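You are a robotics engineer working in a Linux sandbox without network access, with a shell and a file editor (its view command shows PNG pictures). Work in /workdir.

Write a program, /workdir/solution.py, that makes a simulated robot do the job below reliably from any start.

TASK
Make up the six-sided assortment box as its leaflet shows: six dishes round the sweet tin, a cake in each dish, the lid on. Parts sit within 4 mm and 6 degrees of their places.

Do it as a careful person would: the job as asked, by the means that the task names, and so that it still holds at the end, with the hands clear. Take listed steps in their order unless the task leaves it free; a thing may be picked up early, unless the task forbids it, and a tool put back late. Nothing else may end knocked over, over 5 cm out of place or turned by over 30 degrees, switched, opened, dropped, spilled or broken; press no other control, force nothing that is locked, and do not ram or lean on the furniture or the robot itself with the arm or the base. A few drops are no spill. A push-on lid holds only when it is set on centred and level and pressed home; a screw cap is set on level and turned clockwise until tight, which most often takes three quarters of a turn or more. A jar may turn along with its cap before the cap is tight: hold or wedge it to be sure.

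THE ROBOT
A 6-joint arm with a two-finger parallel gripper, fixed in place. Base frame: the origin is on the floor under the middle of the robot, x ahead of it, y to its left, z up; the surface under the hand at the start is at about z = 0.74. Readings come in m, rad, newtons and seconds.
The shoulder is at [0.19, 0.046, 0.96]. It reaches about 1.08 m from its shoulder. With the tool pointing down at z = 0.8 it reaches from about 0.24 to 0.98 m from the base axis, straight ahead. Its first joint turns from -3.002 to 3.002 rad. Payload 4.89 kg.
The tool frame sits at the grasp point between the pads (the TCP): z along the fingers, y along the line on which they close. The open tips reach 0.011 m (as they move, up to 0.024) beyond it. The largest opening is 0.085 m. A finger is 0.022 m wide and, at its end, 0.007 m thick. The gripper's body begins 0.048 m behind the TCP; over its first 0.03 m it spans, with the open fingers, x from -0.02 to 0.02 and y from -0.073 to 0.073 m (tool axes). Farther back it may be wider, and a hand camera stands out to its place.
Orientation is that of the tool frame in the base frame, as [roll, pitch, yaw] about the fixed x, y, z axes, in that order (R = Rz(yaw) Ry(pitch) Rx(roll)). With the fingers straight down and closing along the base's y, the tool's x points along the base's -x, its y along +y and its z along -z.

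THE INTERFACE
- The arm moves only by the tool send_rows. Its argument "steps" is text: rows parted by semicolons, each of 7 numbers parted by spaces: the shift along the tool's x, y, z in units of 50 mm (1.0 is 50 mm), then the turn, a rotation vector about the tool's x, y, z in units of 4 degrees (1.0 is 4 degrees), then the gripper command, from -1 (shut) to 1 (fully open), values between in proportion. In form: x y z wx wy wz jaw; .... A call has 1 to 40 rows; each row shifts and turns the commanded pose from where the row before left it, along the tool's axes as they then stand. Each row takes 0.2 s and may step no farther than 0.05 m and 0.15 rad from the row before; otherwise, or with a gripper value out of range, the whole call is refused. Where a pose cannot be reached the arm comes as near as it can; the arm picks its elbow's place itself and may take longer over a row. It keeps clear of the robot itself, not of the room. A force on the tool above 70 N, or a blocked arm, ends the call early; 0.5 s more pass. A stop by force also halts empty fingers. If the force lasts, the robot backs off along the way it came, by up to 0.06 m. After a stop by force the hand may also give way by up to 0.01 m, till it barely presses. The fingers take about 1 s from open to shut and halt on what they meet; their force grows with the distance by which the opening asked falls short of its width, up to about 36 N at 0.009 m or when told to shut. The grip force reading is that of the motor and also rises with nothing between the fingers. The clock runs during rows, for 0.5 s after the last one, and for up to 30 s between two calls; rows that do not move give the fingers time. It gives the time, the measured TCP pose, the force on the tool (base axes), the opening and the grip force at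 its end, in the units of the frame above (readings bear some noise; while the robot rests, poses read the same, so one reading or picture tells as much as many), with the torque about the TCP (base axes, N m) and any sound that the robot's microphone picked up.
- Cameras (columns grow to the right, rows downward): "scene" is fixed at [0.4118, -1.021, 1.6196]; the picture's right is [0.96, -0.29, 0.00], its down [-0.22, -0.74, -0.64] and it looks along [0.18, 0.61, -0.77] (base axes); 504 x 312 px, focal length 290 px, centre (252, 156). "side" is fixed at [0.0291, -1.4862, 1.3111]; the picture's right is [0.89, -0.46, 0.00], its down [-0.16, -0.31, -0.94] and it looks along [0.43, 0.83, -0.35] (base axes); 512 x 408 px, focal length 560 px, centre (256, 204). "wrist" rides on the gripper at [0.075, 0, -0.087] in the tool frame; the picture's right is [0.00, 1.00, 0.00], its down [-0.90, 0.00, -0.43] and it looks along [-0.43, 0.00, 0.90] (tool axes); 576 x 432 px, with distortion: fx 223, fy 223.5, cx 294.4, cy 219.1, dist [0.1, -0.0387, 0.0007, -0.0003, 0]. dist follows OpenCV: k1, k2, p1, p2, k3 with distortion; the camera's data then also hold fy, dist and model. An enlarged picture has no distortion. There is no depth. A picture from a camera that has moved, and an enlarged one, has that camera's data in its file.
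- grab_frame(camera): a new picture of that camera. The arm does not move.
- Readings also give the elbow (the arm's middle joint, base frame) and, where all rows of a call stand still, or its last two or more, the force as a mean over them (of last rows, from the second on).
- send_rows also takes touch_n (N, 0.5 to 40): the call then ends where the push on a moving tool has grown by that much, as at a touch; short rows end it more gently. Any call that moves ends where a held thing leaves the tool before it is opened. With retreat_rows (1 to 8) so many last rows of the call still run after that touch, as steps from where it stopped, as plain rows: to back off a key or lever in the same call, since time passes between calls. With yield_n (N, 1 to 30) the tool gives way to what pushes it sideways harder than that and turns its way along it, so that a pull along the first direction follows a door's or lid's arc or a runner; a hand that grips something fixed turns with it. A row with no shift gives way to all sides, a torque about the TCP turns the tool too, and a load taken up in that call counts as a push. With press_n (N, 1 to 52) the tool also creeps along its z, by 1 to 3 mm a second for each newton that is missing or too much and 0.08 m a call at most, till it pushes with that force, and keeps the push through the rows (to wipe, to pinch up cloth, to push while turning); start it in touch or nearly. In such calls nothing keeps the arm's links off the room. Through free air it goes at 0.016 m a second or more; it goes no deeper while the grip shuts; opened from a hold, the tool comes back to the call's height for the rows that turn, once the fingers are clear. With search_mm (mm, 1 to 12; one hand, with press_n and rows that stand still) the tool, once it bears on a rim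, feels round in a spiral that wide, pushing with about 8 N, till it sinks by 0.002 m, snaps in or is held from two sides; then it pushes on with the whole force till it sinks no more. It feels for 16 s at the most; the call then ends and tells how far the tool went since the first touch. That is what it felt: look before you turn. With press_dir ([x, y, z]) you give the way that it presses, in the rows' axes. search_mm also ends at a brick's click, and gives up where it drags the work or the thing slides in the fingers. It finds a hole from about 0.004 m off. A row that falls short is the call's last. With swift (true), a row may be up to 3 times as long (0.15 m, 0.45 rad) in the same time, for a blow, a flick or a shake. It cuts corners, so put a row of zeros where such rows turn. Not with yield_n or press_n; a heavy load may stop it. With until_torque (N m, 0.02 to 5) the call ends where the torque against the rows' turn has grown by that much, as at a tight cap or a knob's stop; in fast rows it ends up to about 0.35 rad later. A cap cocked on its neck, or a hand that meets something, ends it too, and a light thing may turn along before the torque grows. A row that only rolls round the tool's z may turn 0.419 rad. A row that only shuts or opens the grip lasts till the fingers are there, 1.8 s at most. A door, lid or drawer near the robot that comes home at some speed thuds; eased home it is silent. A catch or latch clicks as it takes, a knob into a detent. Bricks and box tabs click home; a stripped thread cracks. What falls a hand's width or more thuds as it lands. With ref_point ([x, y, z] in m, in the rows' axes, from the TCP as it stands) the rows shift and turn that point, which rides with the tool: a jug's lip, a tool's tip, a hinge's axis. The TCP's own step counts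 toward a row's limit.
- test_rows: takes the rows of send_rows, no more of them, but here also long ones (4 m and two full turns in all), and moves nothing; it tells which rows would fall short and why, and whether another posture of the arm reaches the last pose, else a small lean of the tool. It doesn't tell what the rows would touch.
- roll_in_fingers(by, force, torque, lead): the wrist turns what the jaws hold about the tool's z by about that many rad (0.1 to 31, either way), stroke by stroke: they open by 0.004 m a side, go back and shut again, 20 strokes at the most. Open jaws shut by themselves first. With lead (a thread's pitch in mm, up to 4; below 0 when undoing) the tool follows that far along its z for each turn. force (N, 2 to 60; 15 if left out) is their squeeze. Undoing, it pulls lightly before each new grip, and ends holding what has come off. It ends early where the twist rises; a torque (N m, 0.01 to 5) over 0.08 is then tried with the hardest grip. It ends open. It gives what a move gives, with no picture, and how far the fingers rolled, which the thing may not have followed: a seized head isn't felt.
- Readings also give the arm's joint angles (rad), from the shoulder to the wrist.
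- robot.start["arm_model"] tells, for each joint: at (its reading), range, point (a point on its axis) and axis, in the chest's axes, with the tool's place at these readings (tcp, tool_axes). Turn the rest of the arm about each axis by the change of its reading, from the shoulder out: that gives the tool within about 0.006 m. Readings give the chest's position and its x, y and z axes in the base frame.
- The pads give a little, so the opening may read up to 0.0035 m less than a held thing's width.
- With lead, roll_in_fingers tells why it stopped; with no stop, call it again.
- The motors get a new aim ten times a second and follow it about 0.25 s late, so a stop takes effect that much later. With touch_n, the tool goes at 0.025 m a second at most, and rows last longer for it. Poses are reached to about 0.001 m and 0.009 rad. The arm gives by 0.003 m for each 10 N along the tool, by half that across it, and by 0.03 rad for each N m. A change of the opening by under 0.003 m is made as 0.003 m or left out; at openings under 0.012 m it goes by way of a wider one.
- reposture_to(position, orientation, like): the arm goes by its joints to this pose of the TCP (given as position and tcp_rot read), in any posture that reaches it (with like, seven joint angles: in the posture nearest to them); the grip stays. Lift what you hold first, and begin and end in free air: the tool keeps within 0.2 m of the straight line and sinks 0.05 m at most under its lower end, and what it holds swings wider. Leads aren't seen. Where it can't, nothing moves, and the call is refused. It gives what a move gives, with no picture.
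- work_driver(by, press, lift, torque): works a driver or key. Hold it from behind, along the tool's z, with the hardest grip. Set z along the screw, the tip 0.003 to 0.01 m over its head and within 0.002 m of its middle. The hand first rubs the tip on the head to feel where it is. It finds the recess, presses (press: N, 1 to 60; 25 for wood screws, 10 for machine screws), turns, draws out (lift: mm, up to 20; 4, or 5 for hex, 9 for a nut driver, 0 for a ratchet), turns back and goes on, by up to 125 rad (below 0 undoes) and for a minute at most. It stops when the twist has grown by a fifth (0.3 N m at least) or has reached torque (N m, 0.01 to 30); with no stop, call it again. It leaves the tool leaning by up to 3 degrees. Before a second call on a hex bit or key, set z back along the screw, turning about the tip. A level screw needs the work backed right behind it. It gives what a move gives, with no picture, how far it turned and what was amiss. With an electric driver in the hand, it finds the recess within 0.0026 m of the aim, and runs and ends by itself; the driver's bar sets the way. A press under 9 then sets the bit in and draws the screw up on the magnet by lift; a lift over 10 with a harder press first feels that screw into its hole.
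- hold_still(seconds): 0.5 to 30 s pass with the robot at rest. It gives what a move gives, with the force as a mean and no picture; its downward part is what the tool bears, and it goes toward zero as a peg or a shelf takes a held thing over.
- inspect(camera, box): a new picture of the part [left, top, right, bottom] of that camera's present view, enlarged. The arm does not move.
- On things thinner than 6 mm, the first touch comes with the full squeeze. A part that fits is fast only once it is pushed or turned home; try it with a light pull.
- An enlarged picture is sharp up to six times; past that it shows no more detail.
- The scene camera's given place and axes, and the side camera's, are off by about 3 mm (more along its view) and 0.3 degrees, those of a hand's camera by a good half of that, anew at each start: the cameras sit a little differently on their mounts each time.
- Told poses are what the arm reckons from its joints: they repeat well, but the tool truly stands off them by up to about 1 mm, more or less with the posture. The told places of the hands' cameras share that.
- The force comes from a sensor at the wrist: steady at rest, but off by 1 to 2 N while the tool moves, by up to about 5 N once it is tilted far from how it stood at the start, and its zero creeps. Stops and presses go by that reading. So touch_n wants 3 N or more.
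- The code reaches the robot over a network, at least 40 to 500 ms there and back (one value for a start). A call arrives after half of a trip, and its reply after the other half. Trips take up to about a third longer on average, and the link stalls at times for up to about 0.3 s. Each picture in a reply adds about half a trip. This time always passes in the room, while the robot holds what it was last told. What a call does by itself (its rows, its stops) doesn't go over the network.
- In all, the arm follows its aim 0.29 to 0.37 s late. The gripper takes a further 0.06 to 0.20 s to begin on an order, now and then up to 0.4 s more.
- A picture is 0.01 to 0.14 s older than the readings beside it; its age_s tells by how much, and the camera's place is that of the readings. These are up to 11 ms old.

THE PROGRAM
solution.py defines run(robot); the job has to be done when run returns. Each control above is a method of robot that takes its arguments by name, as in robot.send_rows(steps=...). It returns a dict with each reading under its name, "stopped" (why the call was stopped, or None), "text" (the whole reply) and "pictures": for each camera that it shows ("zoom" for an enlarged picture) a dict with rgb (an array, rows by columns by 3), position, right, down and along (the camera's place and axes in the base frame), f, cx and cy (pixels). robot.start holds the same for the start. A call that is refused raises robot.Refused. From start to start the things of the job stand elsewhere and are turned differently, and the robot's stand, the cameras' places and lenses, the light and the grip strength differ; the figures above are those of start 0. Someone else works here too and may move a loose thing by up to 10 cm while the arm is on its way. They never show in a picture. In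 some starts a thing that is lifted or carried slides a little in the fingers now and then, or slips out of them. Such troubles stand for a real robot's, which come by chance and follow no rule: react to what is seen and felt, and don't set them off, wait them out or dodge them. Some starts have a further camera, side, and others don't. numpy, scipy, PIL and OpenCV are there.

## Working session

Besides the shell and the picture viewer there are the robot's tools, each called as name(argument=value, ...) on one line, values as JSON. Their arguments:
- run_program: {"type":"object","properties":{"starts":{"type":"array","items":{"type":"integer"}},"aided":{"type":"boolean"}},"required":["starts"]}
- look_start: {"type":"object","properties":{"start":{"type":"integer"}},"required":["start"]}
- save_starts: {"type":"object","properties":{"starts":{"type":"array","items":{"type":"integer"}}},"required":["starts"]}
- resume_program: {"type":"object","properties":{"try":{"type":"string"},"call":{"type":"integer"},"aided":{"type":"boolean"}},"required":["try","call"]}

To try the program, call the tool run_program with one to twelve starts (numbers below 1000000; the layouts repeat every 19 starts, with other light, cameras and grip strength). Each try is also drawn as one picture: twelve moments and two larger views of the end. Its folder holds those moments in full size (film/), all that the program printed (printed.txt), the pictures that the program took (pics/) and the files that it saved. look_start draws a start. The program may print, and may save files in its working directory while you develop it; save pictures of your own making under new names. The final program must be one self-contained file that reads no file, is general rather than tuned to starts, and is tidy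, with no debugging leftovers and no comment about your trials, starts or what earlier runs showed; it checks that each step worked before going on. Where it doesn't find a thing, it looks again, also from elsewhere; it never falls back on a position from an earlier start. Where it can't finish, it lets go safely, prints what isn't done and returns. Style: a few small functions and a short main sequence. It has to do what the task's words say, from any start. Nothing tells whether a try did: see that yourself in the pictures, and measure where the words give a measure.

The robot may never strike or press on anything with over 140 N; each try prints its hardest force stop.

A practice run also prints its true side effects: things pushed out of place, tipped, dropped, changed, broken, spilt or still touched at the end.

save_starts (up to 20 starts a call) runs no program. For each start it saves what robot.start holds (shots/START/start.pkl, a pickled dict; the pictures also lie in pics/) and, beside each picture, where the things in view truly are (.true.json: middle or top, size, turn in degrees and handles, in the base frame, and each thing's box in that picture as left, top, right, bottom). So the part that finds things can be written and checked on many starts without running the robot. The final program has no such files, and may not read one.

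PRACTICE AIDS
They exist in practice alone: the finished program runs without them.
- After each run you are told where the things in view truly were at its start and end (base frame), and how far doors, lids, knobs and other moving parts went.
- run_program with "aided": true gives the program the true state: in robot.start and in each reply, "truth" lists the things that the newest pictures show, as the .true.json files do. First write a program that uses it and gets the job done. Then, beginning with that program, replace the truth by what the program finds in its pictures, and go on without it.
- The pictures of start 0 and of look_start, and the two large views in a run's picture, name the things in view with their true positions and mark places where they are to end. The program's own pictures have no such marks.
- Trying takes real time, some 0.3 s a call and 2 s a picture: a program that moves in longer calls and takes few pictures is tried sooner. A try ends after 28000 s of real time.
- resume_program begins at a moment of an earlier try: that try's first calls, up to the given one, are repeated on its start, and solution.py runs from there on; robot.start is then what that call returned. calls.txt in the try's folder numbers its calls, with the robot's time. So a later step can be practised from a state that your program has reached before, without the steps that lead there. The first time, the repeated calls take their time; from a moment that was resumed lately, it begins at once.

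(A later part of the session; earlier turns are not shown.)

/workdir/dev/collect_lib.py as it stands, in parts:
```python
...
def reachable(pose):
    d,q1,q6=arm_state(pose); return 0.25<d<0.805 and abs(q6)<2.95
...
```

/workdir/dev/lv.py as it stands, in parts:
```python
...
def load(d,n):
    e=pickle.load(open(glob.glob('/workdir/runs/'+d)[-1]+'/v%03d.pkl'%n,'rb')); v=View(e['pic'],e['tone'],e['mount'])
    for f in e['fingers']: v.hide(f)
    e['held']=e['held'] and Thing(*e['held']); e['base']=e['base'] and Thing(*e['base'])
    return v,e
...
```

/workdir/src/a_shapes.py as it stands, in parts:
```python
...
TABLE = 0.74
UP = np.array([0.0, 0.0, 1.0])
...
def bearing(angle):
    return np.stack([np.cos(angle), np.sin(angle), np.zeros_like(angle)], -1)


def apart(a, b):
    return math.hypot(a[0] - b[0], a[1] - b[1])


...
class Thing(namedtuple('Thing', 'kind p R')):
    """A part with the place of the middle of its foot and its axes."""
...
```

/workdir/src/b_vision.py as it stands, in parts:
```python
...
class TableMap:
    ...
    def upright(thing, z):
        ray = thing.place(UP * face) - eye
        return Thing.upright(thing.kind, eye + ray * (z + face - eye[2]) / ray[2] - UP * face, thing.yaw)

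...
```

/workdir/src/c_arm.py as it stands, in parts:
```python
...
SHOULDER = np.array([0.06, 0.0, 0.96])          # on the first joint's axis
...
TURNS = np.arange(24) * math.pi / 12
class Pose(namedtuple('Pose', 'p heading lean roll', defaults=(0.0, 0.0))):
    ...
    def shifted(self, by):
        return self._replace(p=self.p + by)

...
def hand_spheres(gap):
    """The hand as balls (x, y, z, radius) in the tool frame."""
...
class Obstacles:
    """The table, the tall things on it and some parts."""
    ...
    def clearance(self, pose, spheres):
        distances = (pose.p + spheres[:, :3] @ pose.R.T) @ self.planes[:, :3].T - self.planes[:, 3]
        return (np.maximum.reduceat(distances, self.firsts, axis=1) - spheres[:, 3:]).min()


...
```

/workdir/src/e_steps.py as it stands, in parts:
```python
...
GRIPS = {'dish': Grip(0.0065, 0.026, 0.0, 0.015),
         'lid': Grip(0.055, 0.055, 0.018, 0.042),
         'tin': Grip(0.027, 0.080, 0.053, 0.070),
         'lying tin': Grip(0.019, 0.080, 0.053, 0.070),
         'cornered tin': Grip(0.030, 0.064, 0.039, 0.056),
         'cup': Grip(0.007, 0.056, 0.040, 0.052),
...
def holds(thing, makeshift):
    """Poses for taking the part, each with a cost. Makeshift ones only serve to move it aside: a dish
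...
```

```bash
cd /workdir && cat src/c_arm.py; ls runs | tail -12; ls runs/040_start53; cat runs/040_start53/printed.txt | head -60
```

```text
# ---------------------------------------------------------------- the arm

SHOULDER = np.array([0.06, 0.0, 0.96])          # on the first joint's axis
CAMERA = np.array([0.075, 0.0, -0.087])         # in the tool frame, like its right, down and along
CAMERA_AXES = np.array([[0, 1, 0], [-0.903, 0, -0.43], [-0.43, 0, 0.903]])
WIDE = 0.085
TURNS = np.arange(24) * math.pi / 12


class Pose(namedtuple('Pose', 'p heading lean roll', defaults=(0.0, 0.0))):
    """The TCP's place. The fingers point down, leaning toward the heading, and close across it,
    along a line that rises by roll."""

    @classmethod
    def of(cls, p, R):
        return cls(p, math.atan2(-R[0, 1], R[1, 1]), math.atan2(-R[2, 0], -R[2, 2]), math.asin(R[2, 1])).unwound()

    @property
    def R(self):
        (ch, sh), (cl, sl), (cr, sr) = ((math.cos(angle), math.sin(angle)) for angle in self[1:])
        level = np.array([[ch, -sh * cr, sh * sr], [sh, ch * cr, -ch * sr], [0, sr, cr]])
        return level @ [[-cl, 0, sl], [0, 1, 0], [-sl, 0, -cl]]

    def shifted(self, by):
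        return self._replace(p=self.p + by)

    def posture(self):
        """The span of upper arm and forearm, and the angle of the last joint."""
        _, y, z = self.R.T
        wrist = self.p - 0.242 * z - SHOULDER
        first = math.atan2(wrist[1], wrist[0]) - math.asin(min(1.0, 0.134 / math.hypot(*wrist[:2])))
        side = np.array([-math.sin(first), math.cos(first), 0])
        flat = side - z * (z @ side)
        flat /= np.linalg.norm(flat)
        ahead = np.cross(z, flat)
        last = math.atan2(y @ ahead, y @ flat)
        last += 2 * math.pi * round((first - self.heading - last) / (2 * math.pi))
        return np.linalg.norm(wrist - 0.1 * ahead - 0.134 * side), last

    def unwound(self):
        """The same pose, with the heading counted so that the last joint is within half a turn."""
        return self._replace(heading=self.heading + 2 * math.pi * round(self.posture()[1] / (2 * math.pi)))

    def reachable(self, spare=0.0):
        span, last = self.posture()
        return 0.25 < span < 0.808 - spare and abs(last) < 2.98 - 15 * spare

    def within_reach(self, pull=0.0):
        """The pose drawn toward the robot by pull, and as much further as the arm needs."""
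        inward = -bearing(math.atan2(self.p[1], self.p[0] - SHOULDER[0]))
        pose = self.shifted(inward * pull)
        for _ in range(4):
            pose = pose.shifted(inward * max(0.0, pose.posture()[0] - 0.808))
        return pose


def between(start, goal, step, turning=0.125):
    """Poses from start (left out) to goal."""
    count = max(1, math.ceil(np.linalg.norm(goal.p - start.p) / step),
                math.ceil(math.dist(start[1:], goal[1:]) / turning))
    return [Pose(*(a + (b - a) * k / count for a, b in zip(start, goal))) for k in range(1, count + 1)]


def tip_reach(gap):
    """How far the fingertips lie beyond the TCP."""
    return math.sqrt(0.0571 ** 2 - (gap / 2 - 0.0049) ** 2) - 0.0325


def hand_spheres(gap):
    """The hand as balls (x, y, z, radius) in the tool frame."""
    tip, half = tip_reach(gap), gap / 2
    finger = [(x * 0.0075, half + 0.0035, tip - 0.0035, 0.0035) for x in (-1, 1)]
    finger += [(x * 0.0045, half + 0.0065, tip - back, 0.0065) for x in (-1, 1) for back in (0.011, 0.024)]
    finger += [(0, half + 0.012, tip - 0.045, 0.014), (0, 0.053, -0.045, 0.021), (0, 0.053, -0.075, 0.021)]
    middle = [(0, 0, -0.07, 0.022), (0, 0, -0.125, 0.04), (0, 0, -0.18, 0.045), (0, 0, -0.24, 0.06),
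              (0.083, 0, -0.094, 0.027), (0.05, 0, -0.1, 0.02), (-0.043, 0, -0.095, 0.025)]
    return np.concatenate([finger, np.array(finger) * [1, -1, 1, 1], middle])


def prism(outline, top):
    """An upright convex body without a bottom, as planes (normal, offset)."""
    normals = side_normals(outline)
    return np.vstack([np.c_[normals, (normals * outline).sum(1)], [*UP, top]])


def solids(thing):
    """The part as convex bodies: the walls of a hollow one, else all of it."""
    outline, top = thing.shape.outline, thing.shape.top
    bodies = [prism(outline, top)]
    if thing.kind in ('base', 'dish'):
        inward = side_normals(outline) * (0.009 if thing.kind == 'base' else WALL)
        bodies = [prism(np.array([a, b, b - step, a - step]), top)
                  for a, b, step in zip(outline, np.roll(outline, -1, 0), inward)]
    if thing.kind == 'lid':
        bodies.append(prism(SHAPES['knob'].outline, SHAPES['knob'].top))
    return [np.c_[body[:, :3] @ thing.R.T, body[:, 3] + body[:, :3] @ thing.R.T @ thing.p] for body in bodies]


class Obstacles:
    """The table, the tall things on it and some parts."""

    def __init__(self, tall, things):
        bodies = [[[*UP, TABLE - 0.002]]] + [prism(*entry) for entry in tall] + sum(map(solids, things), [])
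        self.planes, self.firsts = np.concatenate(bodies), np.cumsum([0] + [len(body) for body in bodies[:-1]])

    def clearance(self, pose, spheres):
        distances = (pose.p + spheres[:, :3] @ pose.R.T) @ self.planes[:, :3].T - self.planes[:, 3]
        return (np.maximum.reduceat(distances, self.firsts, axis=1) - spheres[:, 3:]).min()


def route(start, goal, spheres, obstacles, step):
    """Up, across and down: the lowest way that keeps clear, bent toward the robot if that helps."""
    margin = min(0.013, *(obstacles.clearance(pose.shifted(UP * 0.04), spheres) - 0.002 for pose in (start, goal)))
    low = max(start.p[2], goal.p[2])
    for z, pull in itertools.product(np.arange(low, max(low, 1.1) + 0.01, 0.01), (0.0, 0.06, 0.12)):
        first, last = (pose.shifted(UP * (z - pose.p[2])) for pose in (start, goal))
        across = [first] + between(first, last, step / (1 + 4 * pull))
        across = [pose.within_reach(pull * math.sin(math.pi * k / (len(across) - 1))) for k, pose in enumerate(across)]
        if all(obstacles.clearance(pose, spheres) >= margin for pose in across):
            return across + [goal]
    raise Trouble('there is no free way for the hand')


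class Arm:
    """Sends poses as rows and keeps track of the commanded pose."""

    def __init__(self, robot):
        self.robot, self.gap = robot, WIDE
        self.take(robot.start, anew=True)

    def take(self, reply, anew=False):
        self.now = reply
        self.p, self.R = np.array(reply['position'], float), Rotation.from_euler('xyz', reply['tcp_rot']).as_matrix()
        if anew:
            self.pose = Pose.of(self.p, self.R)

    def call(self, control, **arguments):
        try:
            return getattr(self.robot, control)(**arguments)
        except self.robot.Refused as refusal:
            raise Trouble(f'{control} was refused: {refusal}') from refusal

    def row(self, start, goal):
        shift, turned = start.R.T @ (goal.p - start.p), Rotation.from_matrix(start.R.T @ goal.R).as_rotvec(degrees=True)
        return ' '.join(f'{value:.5f}' for value in (*shift / 0.05, *turned / 4, 2 * self.gap / WIDE - 1))

    def send(self, poses, **options):
        """Runs one row for each pose. Returns why the rows were stopped, if they were."""
        for first in range(0, len(poses), 40):
            batch = poses[first:first + 40]
            reply = self.call('send_rows', steps='; '.join(map(self.row, [self.pose, *batch], batch)), **options)
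            self.pose = batch[-1]
            self.take(reply, anew=bool(reply['stopped']) or 'press_n' in options)
            if reply['stopped']:
                return reply['stopped']
        return None

    def follow(self, goals, step=0.047, **options):
        poses = [self.pose]
        for goal in goals:
            poses += between(poses[-1], goal, step)
        return self.send(poses[1:] + poses[-1:], **options)

    def move(self, goals, step=0.047):
        """A move through free air."""
        stopped = self.follow(goals, step)
        if stopped:
            raise Trouble(f'the move was stopped: {stopped}')
        self.take(self.now, anew=True)

    def grip(self, gap):
        """Opens or shuts the fingers, and returns when they have come to rest."""
        self.gap = gap
        self.send([self.pose])
        for _ in range(6):
            before = self.now['finger_gap']
            if not self.send([self.pose]) and abs(self.now['finger_gap'] - before) < 0.0008:
                return

    def holds_something(self):
        return self.now['finger_gap'] > 0.0012 and self.now['finger_force'] > 0.7

    def picture(self, points=None):
        """An undistorted wrist picture, enlarged to take in the points if there are any."""
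        box = [0, 0, 576, 432]
        if points is not None:
            lens = self.robot.start['pictures']['wrist']
            local = ((points - self.p) @ self.R - CAMERA) @ CAMERA_AXES.T
            slopes = local[:, :2] / np.maximum(local[:, 2:], 0.01)
            square = (slopes ** 2).sum(1, keepdims=True).clip(0, 2)
            bulge = 1 + lens['dist'][0] * square + lens['dist'][1] * square ** 2
            pixels = [lens['cx'], lens['cy']] + lens['f'] * slopes * bulge
            box = [*pixels.min(0).clip(0, [556, 412]), *pixels.max(0).clip(20, [576, 432])]
        return self.call('inspect', camera='wrist', box=[int(v) for v in box])['pictures']['zoom']

    def fingers(self):
        """The corners of each finger's end."""
        gap = self.now['finger_gap']
        corners = np.array(list(itertools.product((-0.012, 0.012), (gap / 2 - 0.001, gap / 2 + 0.012),
                                                  (tip_reach(gap) + 0.001, -0.04))))
        return [self.p + (corners * [1, side, 1]) @ self.R.T for side in (-1, 1)]
039_start40
039_start43
040_start48
040_start49
040_start50
040_start51
040_start52
040_start53
040_start54
040_start55
040_start56
040_start57
calls.txt
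film
film.png
pics
printed.txt
solution.py
Part 6: the dish no longer lies where it was.
Part 6: the dish cannot be moved aside.
Part 6: the dish cannot be moved aside.
Part 6: the dish cannot be moved aside.
Part 6: the dish cannot be moved aside.
Part 6: the dish cannot be moved aside.
Part 6: the dish cannot be moved aside.
Part 6: the dish cannot be moved aside.
Part 6: the dish cannot be moved aside.
Part 6: the dish cannot be moved aside.
Part 6: the dish cannot be moved aside.
Part 6: the dish cannot be moved aside.
Part 6: the dish cannot be moved aside.
Part 6: the dish cannot be moved aside.
Not done: the dish could not be put in its place. Still to pack: dish, tin, lotus, mung, taro, lotus, mung, taro, lid
```

View /workdir/runs/040_start53/film.png

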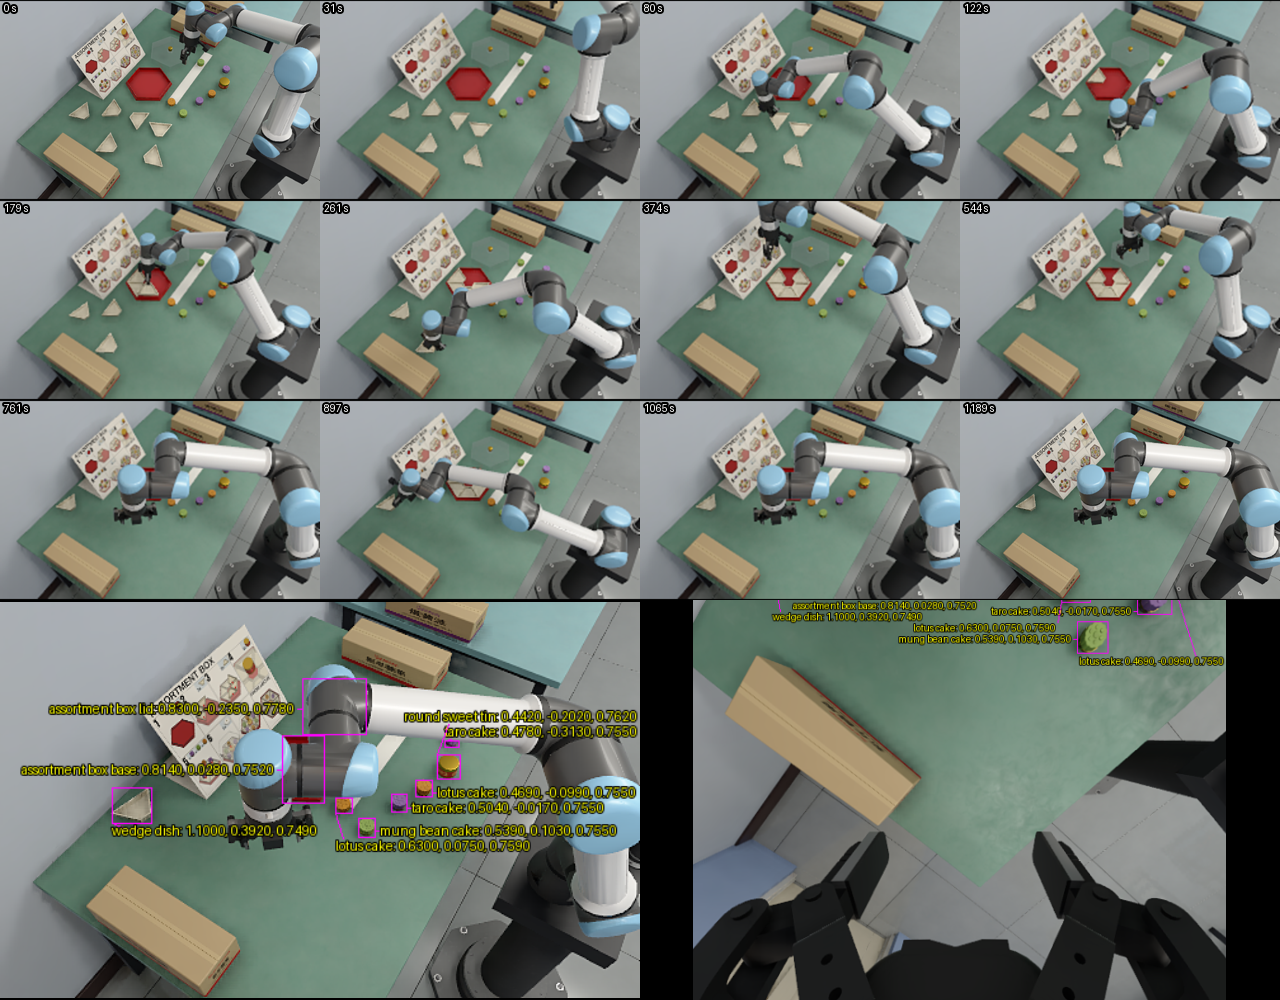

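```bash
cd /workdir && cat src/a_shapes.py src/d_bench.py
```

```text
"""Makes up the six-sided assortment box: dishes, tin, cakes and lid, in the leaflet's order.

Everything is found with the wrist camera: roughly by colour and outline in top-down maps, then
exactly by fitting each part's edges. Lengths are in metres, angles in radians, base frame.
"""
import contextlib
import copy
import itertools
import math
from collections import Counter, namedtuple

import cv2
import numpy as np
from scipy.ndimage import gaussian_filter1d
from scipy.optimize import least_squares
from scipy.spatial.transform import Rotation

TABLE = 0.74
UP = np.array([0.0, 0.0, 1.0])
SIXTH = math.pi / 3


class Trouble(Exception):
    """A step did not work out; the text says how."""


# ---------------------------------------------------------------- geometry

def turn(vector):
    return Rotation.from_rotvec(vector).as_matrix()


def wrap(angle, period=2 * math.pi):
    return (angle + period / 2) % period - period / 2


def bearing(angle):
    return np.stack([np.cos(angle), np.sin(angle), np.zeros_like(angle)], -1)


def apart(a, b):
    return math.hypot(a[0] - b[0], a[1] - b[1])


def regular(sides, apothem):
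    """Corners of a regular polygon that has a side facing +x."""
    return bearing((np.arange(sides) - 0.5) * 2 * math.pi / sides) * apothem / math.cos(math.pi / sides)


def side_normals(corners):
    sides = np.roll(corners, -1, 0) - corners
    return np.cross(sides, UP) / np.linalg.norm(sides, axis=1)[:, None]


def outside(corners, points):
    """How far the points lie outside a convex polygon, seen from above (below 0: inside)."""
    normals = side_normals(corners)
    return (points @ normals.T - (normals * corners).sum(1)).max(-1)


def beyond(corners, polygons):
    """How far each polygon lies beyond the side of a convex one that parts the two best."""
    normals = side_normals(corners)
    return (polygons @ normals.T - (normals * corners).sum(1)).min(-2).max(-1)


# ---------------------------------------------------------------- the parts

# Short pieces of edge. Each has several possible places (point), one for every step of the part's
# profile; the one that lies farthest out for the camera is the one that shows.
Edges = namedtuple('Edges', 'point outward stretch')
Shape = namedtuple('Shape', 'outline size round face top period edges channel tones')


def edge_pieces(corners, profile, length, inner=False):
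    """Pieces along a polygon; profile lists (inset, height)."""
    pieces = []
    for a, b, normal in zip(corners, np.roll(corners, -1, 0), side_normals(corners)):
        side = np.linalg.norm(b - a)
        used = side - 0.016 if side > 0.02 else side
        count = max(1, round(used / length))
        for offset in (np.arange(count) + 0.5 - count / 2) * used / count:
            middle = (a + b) / 2 + (b - a) / side * offset
            pieces.append(([middle - normal * inset + UP * z for inset, z in profile],
                           -normal if inner else normal, (b - a) / side * used / count))
    return pieces


def make_shape(outline, face, top, period, pieces, channel, tones):
    edges = Edges(*(np.array(column) for column in zip(*pieces)))
    size = np.linalg.norm(outline, axis=1).max()
    return Shape(outline, size, len(outline) > 6, face, top, period, edges, np.float32(channel), tones)


def round_shape(radius, face, top, profile, channel, tones, period=0.0):
    outline = regular(24, radius)
    return make_shape(outline, face, top, period, edge_pieces(outline, profile, 1), channel, tones)


def lying_shape(shape, ends):
    """A round part on its side, with its top toward +x. Only the given ends, and the flanks near them, show."""
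    radius, half, step = shape.size, shape.top / 2, 0.004
    arc = radius * bearing(np.linspace(-0.6, 0.6, 7))
    pieces = [([(end * x, side * y, radius + z) for y, z, _ in arc], (0, side, 0), (step, 0, 0))
              for end in ends for side in (-1, 1) for x in np.arange(0, half - step / 2, step)]
    pieces += [([(end * half, y, radius + math.sqrt(radius ** 2 - y ** 2) * rise) for rise in np.linspace(-1, 1, 7)],
                (end, 0, 0), (0, step, 0)) for end in ends for y in np.linspace(-0.7, 0.7, 8) * radius]
    outline = np.array([[1, -1, 0], [1, 1, 0], [-1, 1, 0], [-1, -1, 0]]) * [half, radius, 0]
    tones = dict.fromkeys([max(shape.tones, key=shape.tones.get), 'gold', 'veiled gold', 'lotus'], 1)
    return make_shape(outline, radius, 2 * radius, math.pi, pieces, shape.channel, tones)


WEDGE = np.array([[0.0382, -0.0616, 0], [0.0382, 0.0616, 0], [-0.0382, 0.0175, 0], [-0.0382, -0.0175, 0]])
WALL = 0.003
FLOOR = 0.005                           # of the base
FLARE = 0.122                           # a dish's walls lean outward by this angle
CAKES = ('lotus', 'mung', 'taro')       # anticlockwise, from the side that faces the leaflet
SOFT = (*CAKES, 'cup')                  # a cake that is upside down shows only its gold cup
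CAKE_SIDE = [(0.0025, 0), (0, 0.011), (0, 0.028)]       # the lowest step is the cup
SHAPES = {
    'base': make_shape(regular(6, 0.118), 0.018, 0.025, SIXTH,
                       edge_pieces(regular(6, 0.118), [(0, 0), (0, 0.012), (0.006, 0.021), (0.0075, 0.025)], 0.01),
                       (1, -1, 0), {'red': 1}),
    'dish': make_shape(WEDGE, 0.019, 0.019, 2 * math.pi,
                       edge_pieces(WEDGE, [(0, 0.019)], 0.006) + edge_pieces(WEDGE, [(WALL, 0.019)], 0.006, True),
                       (0.3, 0.4, 0.3), {'pale': 1, 'carton': 1, 'grey': 1}),
    'lid': make_shape(regular(6, 0.1157), 0.050, 0.050, SIXTH,
                      edge_pieces(regular(6, 0.1157), [(0, 0.050)], 0.015), (5, -4, 0), {}),
    'knob': round_shape(0.013, 0.074, 0.076, [(0.0025, 0.052), (0, 0.062), (0, 0.074)], (0, 1, -1), {'gold': 1}),
    'tin': round_shape(0.029, 0.044, 0.044, [(0.001, 0.001), (0, 0.034), (0.0005, 0.043)], (1, 0, -0.6),
                       {'gold': 1, 'veiled gold': 1, 'lotus': 0.5, 'pale': 0.5, 'carton': 0.6, 'grey': 0.4}),
    'lotus': round_shape(0.021, 0.029, 0.030, CAKE_SIDE, (0, 1, -1), {'lotus': 1, 'gold': 0.7}, SIXTH),
    'mung': round_shape(0.021, 0.029, 0.030, CAKE_SIDE, (0, 1, -1), {'mung': 1}, SIXTH),
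    'taro': round_shape(0.021, 0.029, 0.030, CAKE_SIDE[1:], (0, -1, 1), {'taro': 1}, SIXTH),
    'cup': round_shape(0.0215, 0.030, 0.030, [(0, 0.020), (0.002, 0.030)], (1, 0, -1),
                       {'gold': 1, 'veiled gold': 1, 'lotus': 1, 'carton': 0.6}),
}
SHAPES.update({f'{state} {name}': lying_shape(SHAPES[name], (1,) if name in CAKES else (1, -1))
               for state in ('lying', 'cornered') for name in ('tin', *CAKES)})


class Thing(namedtuple('Thing', 'kind p R')):
    """A part with the place of the middle of its foot and its axes."""

    @classmethod
    def upright(cls, kind, p, yaw=0.0):
        return cls(kind, np.array(p, float), turn(UP * yaw))

    shape = property(lambda self: SHAPES[self.kind])
    name = property(lambda self: self.kind.split()[-1])
    lying = property(lambda self: self.kind != self.name)
    yaw = property(lambda self: math.atan2(self.R[1, 0] - self.R[0, 1], self.R[0, 0] + self.R[1, 1]))
    tilt = property(lambda self: math.acos(min(1.0, self.R[2, 2])))
    outline = property(lambda self: self.place(self.shape.outline) * [1, 1, 0])
    top = property(lambda self: self.body()[:, 2].max())

    def place(self, points):
        return self.p + np.asarray(points) @ self.R.T

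    def body(self, margin=0.0):
        """Corners of a prism round the part."""
        outline = self.shape.outline * (1 + margin / np.linalg.norm(self.shape.outline, axis=1, keepdims=True))
        return self.place(np.concatenate([outline - UP * margin, outline + UP * (self.shape.top + margin)]))

    def nudged(self, change):
        """The part shifted and turned in its own axes."""
        return Thing(self.kind, self.place(change[:3]), self.R @ turn(change[3:6]))

    def turned(self, yaw):
        return self.nudged([0, 0, 0, 0, 0, yaw])

    def seen_from(self, frame):
        """The part in the axes of a frame: anything that has a place p and axes R."""
        return Thing(self.kind, frame.R.T @ (self.p - frame.p), frame.R.T @ self.R)

    def carried(self, frame):
        """The reverse of seen_from."""
        return Thing(self.kind, frame.p + frame.R @ self.p, frame.R @ self.R)


# ---------------------------------------------------------------- looking round

# Where the parts belong, in the base's axes and in the leaflet's order.
PLACES = ([Thing.upright('dish', 0.070 * bearing(k * SIXTH) + FLOOR * UP, k * SIXTH) for k in range(6)]
          + [Thing.upright('tin', FLOOR * UP)]
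          + [Thing.upright(CAKES[k % 3], 0.075 * bearing(k * SIXTH) + (FLOOR + WALL) * UP, k * SIXTH) for k in range(6)]
          + [Thing.upright('lid', 0.012 * UP)])
TIN, LID = 6, 13


def disc(middle, radius, top=0.0):
    return np.concatenate([middle + regular(8, radius) + UP * z for z in (0, top)])


def azimuth(p):
    return math.atan2(p[1] - SHOULDER[1], p[0] - SHOULDER[0])


def alike(thing):
    """All the ways round in which a part looks the same."""
    return [thing.turned(yaw) for yaw in np.arange(0, 6.28, thing.shape.period or math.pi / 6)]


def matches(thing, other, shift=0.0025, turned=0.06):
    """Whether two parts lie alike."""
    yaw = abs(wrap(thing.yaw - other.yaw, thing.shape.period)) if thing.kind in ('dish', *CAKES) else 0
    return apart(thing.p, other.p) < shift and abs(thing.top - other.top) < 0.006 and yaw < turned


def seems_there(view, part):
    """Judges by colour alone. Something may lie on a dish, so it only has to cover the red base."""
    if part.kind == 'dish':
        return share_of(view, part, {'red': 1}) < 0.1
    return share_of(view, part, part.shape.tones) > 0.55


class Bench:
    """The arm, what is known about the things on the table, and the ways of finding out."""

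    def __init__(self, robot):
        self.arm = Arm(robot)
        self.tone = table_tone([robot.start['pictures']['wrist']])
        self.mount = np.zeros(6)
        self.base = self.table = None
        self.loose = []         # parts that are not yet in their places
        self.packed = {}        # parts in their places, by step, in the base's axes
        self.held = None        # the part in the fingers, in the tool's axes
        self.origin = None      # where that part was taken from
        self.misses = []        # where a part seemed to be and was not
        self.blocked = []       # poses that the hand could not get down to
        self.grips = Counter()  # how often a kind of part was gripped in a step

    def in_box(self, kind=None):
        return [part.carried(self.base) for part in self.packed.values() if kind in (None, part.kind)]

    def next_step(self):
        return next((step for step in range(len(PLACES)) if step not in self.packed), None)

    def of_kind(self, kind):
        return [thing for thing in self.loose if thing.name == kind]

    def forget(self, thing):
        self.loose = [other for other in self.loose if other.name != thing.name or apart(other.p, thing.p) > 0.035]

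    def note(self, thing):
        self.forget(thing)
        if thing.kind == 'cup':
            self.forget(thing._replace(kind='lotus'))       # which it passes for from afar
        self.loose.append(thing)

    def pack(self, step, thing):
        if step not in self.packed:
            self.forget(thing)
        self.packed[step] = thing.seen_from(self.base)

    def missed(self, thing):
        return sum(miss.name == thing.name and apart(miss.p, thing.p) < 0.02 for miss in self.misses)

    def lacking(self, kinds):
        """How many parts of these kinds are neither packed nor known to lie somewhere."""
        unpacked = sum(place.kind in kinds for step, place in enumerate(PLACES) if step not in self.packed)
        return max(0, unpacked - sum(thing.name in kinds and not self.missed(thing) for thing in self.loose))

    def on_box(self, thing):
        return max(beyond(self.base.outline, thing.outline), beyond(thing.outline, self.base.outline)) < -0.004

    def ground(self, kind, p):
        """The height at which a part stands there."""
        within = outside(self.base.outline, p) < 0
        return TABLE + within * next((place.p[2] for place in PLACES if kind.endswith(place.kind)), FLOOR + WALL)

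    def obstacles(self, but=None):
        things = (self.base, *self.loose, *self.in_box())
        return Obstacles(self.table.tall, [thing for thing in things if thing is not but])

    def travel(self, goal):
        spheres = hand_spheres(self.arm.gap)
        if self.held:
            rim = np.concatenate([self.held.place(self.held.shape.edges.point[::2, 0] * [1, 1, 0]), self.held.body()])
            spheres = np.concatenate([spheres, np.c_[rim, np.zeros(len(rim))]])
        step = 0.03 if self.held else 0.042
        self.arm.move(route(self.arm.pose, goal, spheres, self.obstacles(), step), step + 0.005)

    def view(self, points=None):
        view = View(self.arm.picture(points), self.tone, self.mount)
        for finger in self.arm.fingers():
            view.hide(finger)
        return view

    def look_over(self, middle, radius, height):
        """Two views of a disc: from as nearly straight above as the arm can reach, and from beside that."""
        obstacles, spheres, options = self.obstacles(), hand_spheres(WIDE), []
        for heading, lean, side in itertools.product(TURNS, (0, -0.15, -0.3, -0.45, 0.15), (-0.4, 0.4)):
            eye = middle + UP * height - bearing(heading) * max(0, radius - (0.32 - lean) * height)
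            wanted = Pose(eye - Pose(eye, heading, lean).R @ CAMERA, heading, lean).unwound()
            first = wanted.within_reach()
            beside = first.shifted(first.R[:, 1] * side * height)
            second = beside.within_reach()
            if all(abs(pose.posture()[1]) < 2.95 and obstacles.clearance(pose, spheres) > 0.015
                   for pose in (first, second)):
                cost = (60 * apart(first.p, wanted.p) + 30 * apart(second.p, beside.p) + 3 * abs(lean)
                        + 0.3 * abs(first.heading - self.arm.pose.heading) + apart(second.p, SHOULDER))
                options.append((cost, len(options), first, second))
        if not options:
            raise Trouble('the camera cannot get over the place')
        self.arm.gap, views = WIDE, []
        for pose in min(options)[2:]:
            self.travel(pose)
            views.append(self.view(disc(middle, radius, 0.05)))
        return views

    def sweep(self, azimuths):
        """Wide views from high over the table."""
        arm, views = self.arm, []
        arm.gap = WIDE
        high = arm.pose.shifted(UP * (1.12 - arm.pose.p[2]))
        arm.move([pose.within_reach() for pose in between(arm.pose, high, 0.04)])
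        for angle in sorted(azimuths, reverse=azimuth(arm.p) > np.mean(azimuths)):
            arm.move([Pose(SHOULDER + 0.68 * bearing(angle) + 0.16 * UP, angle + math.pi / 2, -0.15).unwound()])
            views.append(self.view())
        return views

    def find_base(self):
        """Finds the base, and learns from it how the camera sits on the hand."""
        scene = self.arm.call('grab_frame', camera='scene')['pictures']['scene']
        seen = spot([View(scene, table_tone([scene]), np.zeros(6))], 'base', (0.5, 0), 0.7, 0.008, least=0.4)
        for azimuths in [[azimuth(base.p)] for base in seen[:1]] + [np.arange(-1.5, 1.6, 0.3)]:
            for base in spot(self.sweep(azimuths), 'base', (0.4, 0), 0.8, 0.004):
                views = []
                for turned, z in ((1.9, 0.97), (0, 0.97), (-1.9, 0.97), (-1.9, 0.87), (0, 0.87)):
                    pose = Pose(np.array([*base.p[:2], z]), azimuth(base.p) + turned)
                    self.arm.move([pose.unwound().within_reach()])
                    views.append(self.view(disc(base.p, 0.155)))
                mount, base, error = fit_mount(views, base)
                if error < 0.6:
                    self.mount, self.base = mount, base
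                    return
        raise Trouble('the base was not found')

    def refind_base(self):
        """Looks into the box from above, notes where its base stands and returns the views."""
        for radius, height in ((0.15, 0.30), (0.27, 0.42), (0.15, 0.30)):
            views = self.look_over(self.base.p, radius, height)
            base, share = fit(views, self.base, ON_TABLE)
            if share > 0.55 and radius < 0.2:
                self.base = base
                return views
            for base in spot(views, 'base', self.base.p, 0.3, 0.003, tones={**dict.fromkeys(TONES, 1), 'table': 0})[:1]:
                self.base = Thing.upright('base', base.p, self.base.yaw + wrap(base.yaw - self.base.yaw, SIXTH))
        raise Trouble('the base is not where it was')

    def review(self, newest=None):
        """Checks the places of the top layer in the box. What is not seen in its place counts as loose
        again, but for an older part whose place shows the right colour."""
        views = self.refind_base()
        for step in [LID] if LID in self.packed else range(TIN, LID) if TIN in self.packed else range(TIN + 1):
            place, part = PLACES[step].carried(self.base), self.packed.get(step, PLACES[step]).carried(self.base)
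            older, shows = step in self.packed and step != newest, seems_there(views[0], part)
            if step not in self.packed and not shows:
                continue
            guess = part._replace(kind='knob') if step == LID else part
            guesses = [guess] + [guess._replace(p=p) for p in guess.place(regular(6, 0.011))]
            seen = next(filter(None, (settle(views, guess, place.p[2], 0.1) for guess in guesses)), None)
            if seen and matches(seen, place, *(0.0032, 0.08) if older else ()):
                self.pack(step, seen)
            elif step in self.packed and (seen or not (older and shows)):
                del self.packed[step]
                self.note(seen or part)
        return views

    def survey(self, shift=0.0):
        """Maps the table afresh and lists the loose parts."""
        inside = self.review() if self.table else None
        views = self.sweep(azimuth(self.base.p) + shift + np.arange(-2.5, 3) * 0.28)
        self.table = TableMap(views, self.table.tall if self.table else [])
        if not self.table.tall:
            self.table.find_tall(views, self.base)
        lids, self.loose = self.of_kind('lid'), []
        for kind in ('dish', 'tin', *CAKES, 'lid', 'cup'):
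            wanted = self.lacking(CAKES if kind == 'cup' else [kind])
            name, cell = {'lid': 'knob'}.get(kind, kind), 0.004 if kind == 'dish' else 0.003
            strays = self.locate(inside, kind, self.base.p, 0.15) if inside and wanted else []
            hidden = [thing.outline for thing in [self.base, *strays]]
            found = spot(views, name, self.table.outline.mean(0), 0.8, cell, hidden,
                         least={'knob': 0.15, 'tin': 0.25, 'dish': 0.5}.get(name, 0.4))
            found = [thing._replace(kind=kind) for thing in found
                     if outside(self.base.outline, thing.p) > 0 and self.table.open_at(thing.p)]
            found = sorted(strays + found, key=self.missed)
            if kind == 'lid':
                self.confirm_lid(found[:3 * wanted], lids)
            elif kind == 'cup':
                for guess in found[:4 * wanted]:
                    if self.examine(guess):
                        break
            else:
                self.loose += found[:wanted]

    def confirm_lid(self, guesses, known):
        """The clear lid, and a tin under it, show only from close by. One that has not moved needs no new look."""
        for lid in guesses:
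            if known and apart(lid.p, known[0].p) < 0.015 and (self.in_box('tin') or self.of_kind('tin')):
                self.note(known[0])
            if self.of_kind('lid') or self.examine(lid):
                return

    def face_leaflet(self):
        """Counts the base's sides from the one that faces the leaflet, the tallest thing on the table."""
        if self.table.tall:
            leaflet = max(self.table.tall, key=lambda entry: entry[1])[0].mean(0)
            self.base = min(alike(self.base), key=lambda base: apart(leaflet, base.place([0.1, 0, 0])))

    def locate(self, views, kind, middle, span):
        """The loose parts of one kind that a pair of views shows round a place, exactly as they lie."""
        round_parts, foot = [part for part in self.in_box() if part.shape.round], self.ground(kind, middle)
        packed = round_parts if kind == 'cup' else self.in_box(kind)

        def spotted(name, cell, hidden=packed):
            return spot(views[:1], name, middle, span, cell, [part.outline for part in hidden], foot, 0.3)[:3]

        def settled(guesses):
            return [thing for guess in guesses if (thing := settle(views, guess, self.ground(kind, guess.p)))]

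        if kind == 'dish':
            guesses = spotted(kind, 0.002) + spot_rims(views[0].without_rims(packed), middle, span, foot + 0.01)[:6]
            things = [dish for dish in settled(guesses)
                      if agreement(views[0], dish, 0.9) > 0.8 - 0.1 * min(2, self.missed(dish))]
        else:
            things = distinct(views[0], settled(spotted('knob' if kind == 'lid' else kind, 0.001)), packed)
        if not things and f'lying {kind}' in SHAPES:
            things = settled(best_turn(views, guess) for guess in spotted(f'lying {kind}', 0.002, round_parts))
        return distinct(views[0], things, packed)

    def examine(self, rough):
        """Looks at a loose part from above, more widely if it is not there. Returns it as it really
        lies, or None. Of parts that lie on each other it takes the upper one."""
        radius, height = {'lid': (0.15, 0.30), 'dish': (0.09, 0.23)}.get(rough.kind, (0.05, 0.22))
        middle, wider = rough.p, 0.0
        for _ in range(3):
            views = self.look_over(middle, radius + wider, height + wider)
            found = self.locate(views, rough.name, middle, radius + wider + 0.02)
            self.forget(rough)
            found.sort(key=lambda thing: 5 * (thing.top - self.ground(thing.kind, thing.p)) - apart(thing.p, middle))
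            for thing in found:
                self.note(thing)
            if found and not wider and apart(found[-1].p, middle) < 0.03:
                if rough.kind == 'lid' and not self.in_box('tin'):
                    for tin in spot(views, 'tin', middle, 0.14, 0.002)[:1]:
                        self.note(tin)
                return found[-1]
            if wider and not found:
                break
            middle, wider = (found[-1].p, 0.0) if found else (middle, 0.11)
        self.misses.append(rough)
        return None

    def find(self, place):
        """The handiest loose part for a place, exactly as it lies. If one of its kind is astray, it is sought first."""
        def bother(thing):
            return (self.missed(thing), outside(self.base.outline, thing.p) > 0.04,
                    apart(thing.p, place.p) + 5 * max(0, apart(thing.p, SHOULDER) - 0.82))

        for shift in (None, 0.0, 0.14, -0.07):
            if shift is not None:
                self.survey(shift)
            if self.of_kind('cup'):
                raise Trouble('a cake lies upside down')
            known = self.of_kind(place.kind) if shift or not self.lacking([place.kind]) else []
            if known and (thing := self.examine(min(known, key=bother))):
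                return thing
        raise Trouble(f'no {place.kind} was found')
```

```bash
cd /workdir && ls shots | tr '\n' ' '; ls shots/1 shots/1/pics; cat dev/lv.py; head -c 900 shots/1/pics/*scene.true.json
```

```text
0 1 10 11 12 13 14 15 16 17 18 2 3 4 5 6 7 8 9 shots/1:
pics
start.pkl

shots/1/pics:
000_scene.json
000_scene.png
000_scene.true.json
000_side.json
000_side.png
000_side.true.json
000_wrist.json
000_wrist.png
000_wrist.true.json
import sys,glob,pickle,time
exec(''.join(open(f).read() for f in sorted(glob.glob('/workdir/src/[a-z]_*.py'))))
np.set_printoptions(precision=1,suppress=True,linewidth=200)
def load(d,n):
    e=pickle.load(open(glob.glob('/workdir/runs/'+d)[-1]+'/v%03d.pkl'%n,'rb')); v=View(e['pic'],e['tone'],e['mount'])
    for f in e['fingers']: v.hide(f)
    e['held']=e['held'] and Thing(*e['held']); e['base']=e['base'] and Thing(*e['base'])
    return v,e
def T(th): return 'None' if th is None else '%s(%.1f %.1f z%.1f y%.1f t%.1f)' % (th.kind, *(th.p - [0, 0, TABLE]) * 1e3, math.degrees(th.yaw), math.degrees(th.tilt))
def D(th,g):
    d=th.seen_from(g); return str(d.p*1e3)+str(np.degrees(Rotation.from_matrix(d.R).as_rotvec()))
def draw(v,*ths):
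    im=np.uint8(v.rgb*(0.7+0.3*v.clear[...,None])).copy()
    for th in ths:
        cv2.polylines(im,[np.int32(v.pixels(th.place(th.shape.outline+UP*th.shape.face))*16)],True,(0,0,255),1,cv2.LINE_AA,4)
        for p in trace(v,th,.001).pixel: cv2.circle(im,tuple(np.int32(p)),1,(0,255,255),-1)
    return im
def show(ims,nc=3,W=520):
    H=W*3//4; out=[]
    for im in ims:
        k=min(W/im.shape[1],H/im.shape[0]); im=cv2.resize(im,None,fx=k,fy=k)[:H,:W]; o=np.zeros((H,W,3),np.uint8); o[:im.shape[0],:im.shape[1]]=im; out.append(o)
    while len(out)%nc: out.append(out[0]*0)
    cv2.imwrite('/workdir/dev/z.png',np.vstack([np.hstack(out[k:k+nc]) for k in range(0,len(out),nc)])[...,::-1])
{"time_s": 0.0, "things": [{"name": "assortment box base", "centre": [0.763, 0.089, 0.752], "size": [0.273, 0.236, 0.025], "yaw": -93.0, "tilt": 0, "foot_top_z": [0.74, 0.765], "box": [245, 143, 323, 188]}, {"name": "wedge dish", "centre": [0.531, 0.35, 0.749], "size": [0.123, 0.076, 0.019], "yaw": -59.0, "tilt": 0, "foot_top_z": [0.74, 0.759], "box": [181, 139, 210, 158]}, {"name": "wedge dish", "centre": [0.545, 0.501, 0.749], "size": [0.123, 0.076, 0.019], "yaw": 90.0, "tilt": 0, "foot_top_z": [0.74, 0.759], "box": [161, 124, 187, 142]}, {"name": "wedge dish", "centre": [0.716, 0.319, 0.749], "size": [0.123, 0.076, 0.019], "yaw": 103.0, "tilt": 0, "foot_top_z": [0.74, 0.759], "box": [220, 131, 248, 150]}, {"name": "wedge dish", "centre": [0.689, 0.478, 0.749], "size": [0.123, 0.076, 0.019], "yaw": -112.0, "tilt": 0, "foot_top_z": [0.74, 0.759], "box": [202, 113, 223, 131]}, {"name": "
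```

```bash
cd /workdir && cat > dev/reach.py <<'E'
import json
exec(open('dev/lv.py').read())
KIND={'wedge dish':'dish','round sweet tin':'tin','assortment box lid':'lid','lotus cake':'lotus','mung bean cake':'mung','taro cake':'taro'}
obs=Obstacles([],[])
def can(th):
    o=Obstacles([], [th])
    return any(t.reachable(0.006) and t.shifted(UP*.06).reachable() and o.clearance(t,hand_spheres(GRIPS[th.kind].wide))>0.0005 for t,c in holds(th,True))
tot=0
for s in range(19):
    T_={}
    for f in glob.glob(f'shots/{s}/pics/*.true.json'):
        for t in json.load(open(f))['things']: T_[t['name'],tuple(t['centre'])]=t
    out=[];bad=0
    for t in T_.values():
        r=apart(t['centre'],SHOULDER)
        if t['name']=='assortment box base': out.append('BASE r=%.2f'%r)
        if t['name'] in KIND and r>0.88:
            k=KIND[t['name']]
            n=sum(not can(Thing.upright(k,np.array([*t['centre'][:2],TABLE])+0.1*bearing(a),math.radians(t['yaw']+90))) for a in TURNS)
            out.append('%s r=%.2f %d/24'%(k,r,n)); bad+=n/24
    tot+=bad/14
    print(s,out)
print(tot/19)
E
python3 dev/reach.py
```

```text
0 ['BASE r=0.84', 'mung r=0.89 0/24', 'tin r=1.02 10/24', 'lid r=1.00 6/24']
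1 ['BASE r=0.71', 'dish r=0.99 8/24']
2 ['BASE r=0.77', 'dish r=0.93 0/24', 'tin r=0.93 0/24', 'lid r=0.93 0/24']
3 ['BASE r=0.77', 'dish r=1.01 8/24']
4 ['BASE r=0.76', 'dish r=0.92 0/24']
5 ['BASE r=0.70', 'dish r=1.02 8/24']
6 ['BASE r=0.78', 'dish r=0.96 0/24', 'tin r=0.99 6/24', 'lid r=0.93 0/24']
7 ['BASE r=0.74', 'dish r=0.98 2/24']
8 ['BASE r=0.77', 'dish r=1.01 6/24', 'tin r=0.88 0/24']
9 ['BASE r=0.83', 'dish r=0.89 0/24', 'tin r=0.93 0/24', 'lid r=0.95 0/24']
10 ['BASE r=0.70', 'dish r=0.99 5/24']
11 ['BASE r=0.82', 'dish r=0.92 0/24', 'tin r=0.95 0/24', 'lid r=0.99 6/24']
12 ['BASE r=0.70', 'dish r=0.97 0/24']
13 ['BASE r=0.72', 'dish r=0.94 0/24']
14 ['BASE r=0.70', 'dish r=0.94 0/24']
15 ['BASE r=0.76', 'dish r=1.02 10/24']
16 ['BASE r=0.78', 'tin r=0.92 0/24', 'lid r=0.93 0/24']
17 ['BASE r=0.71']
18 ['BASE r=0.82', 'dish r=0.88 0/24', 'mung r=0.94 0/24', 'tin r=1.00 8/24', 'lid r=1.00 7/24']
0.014097744360902255
```

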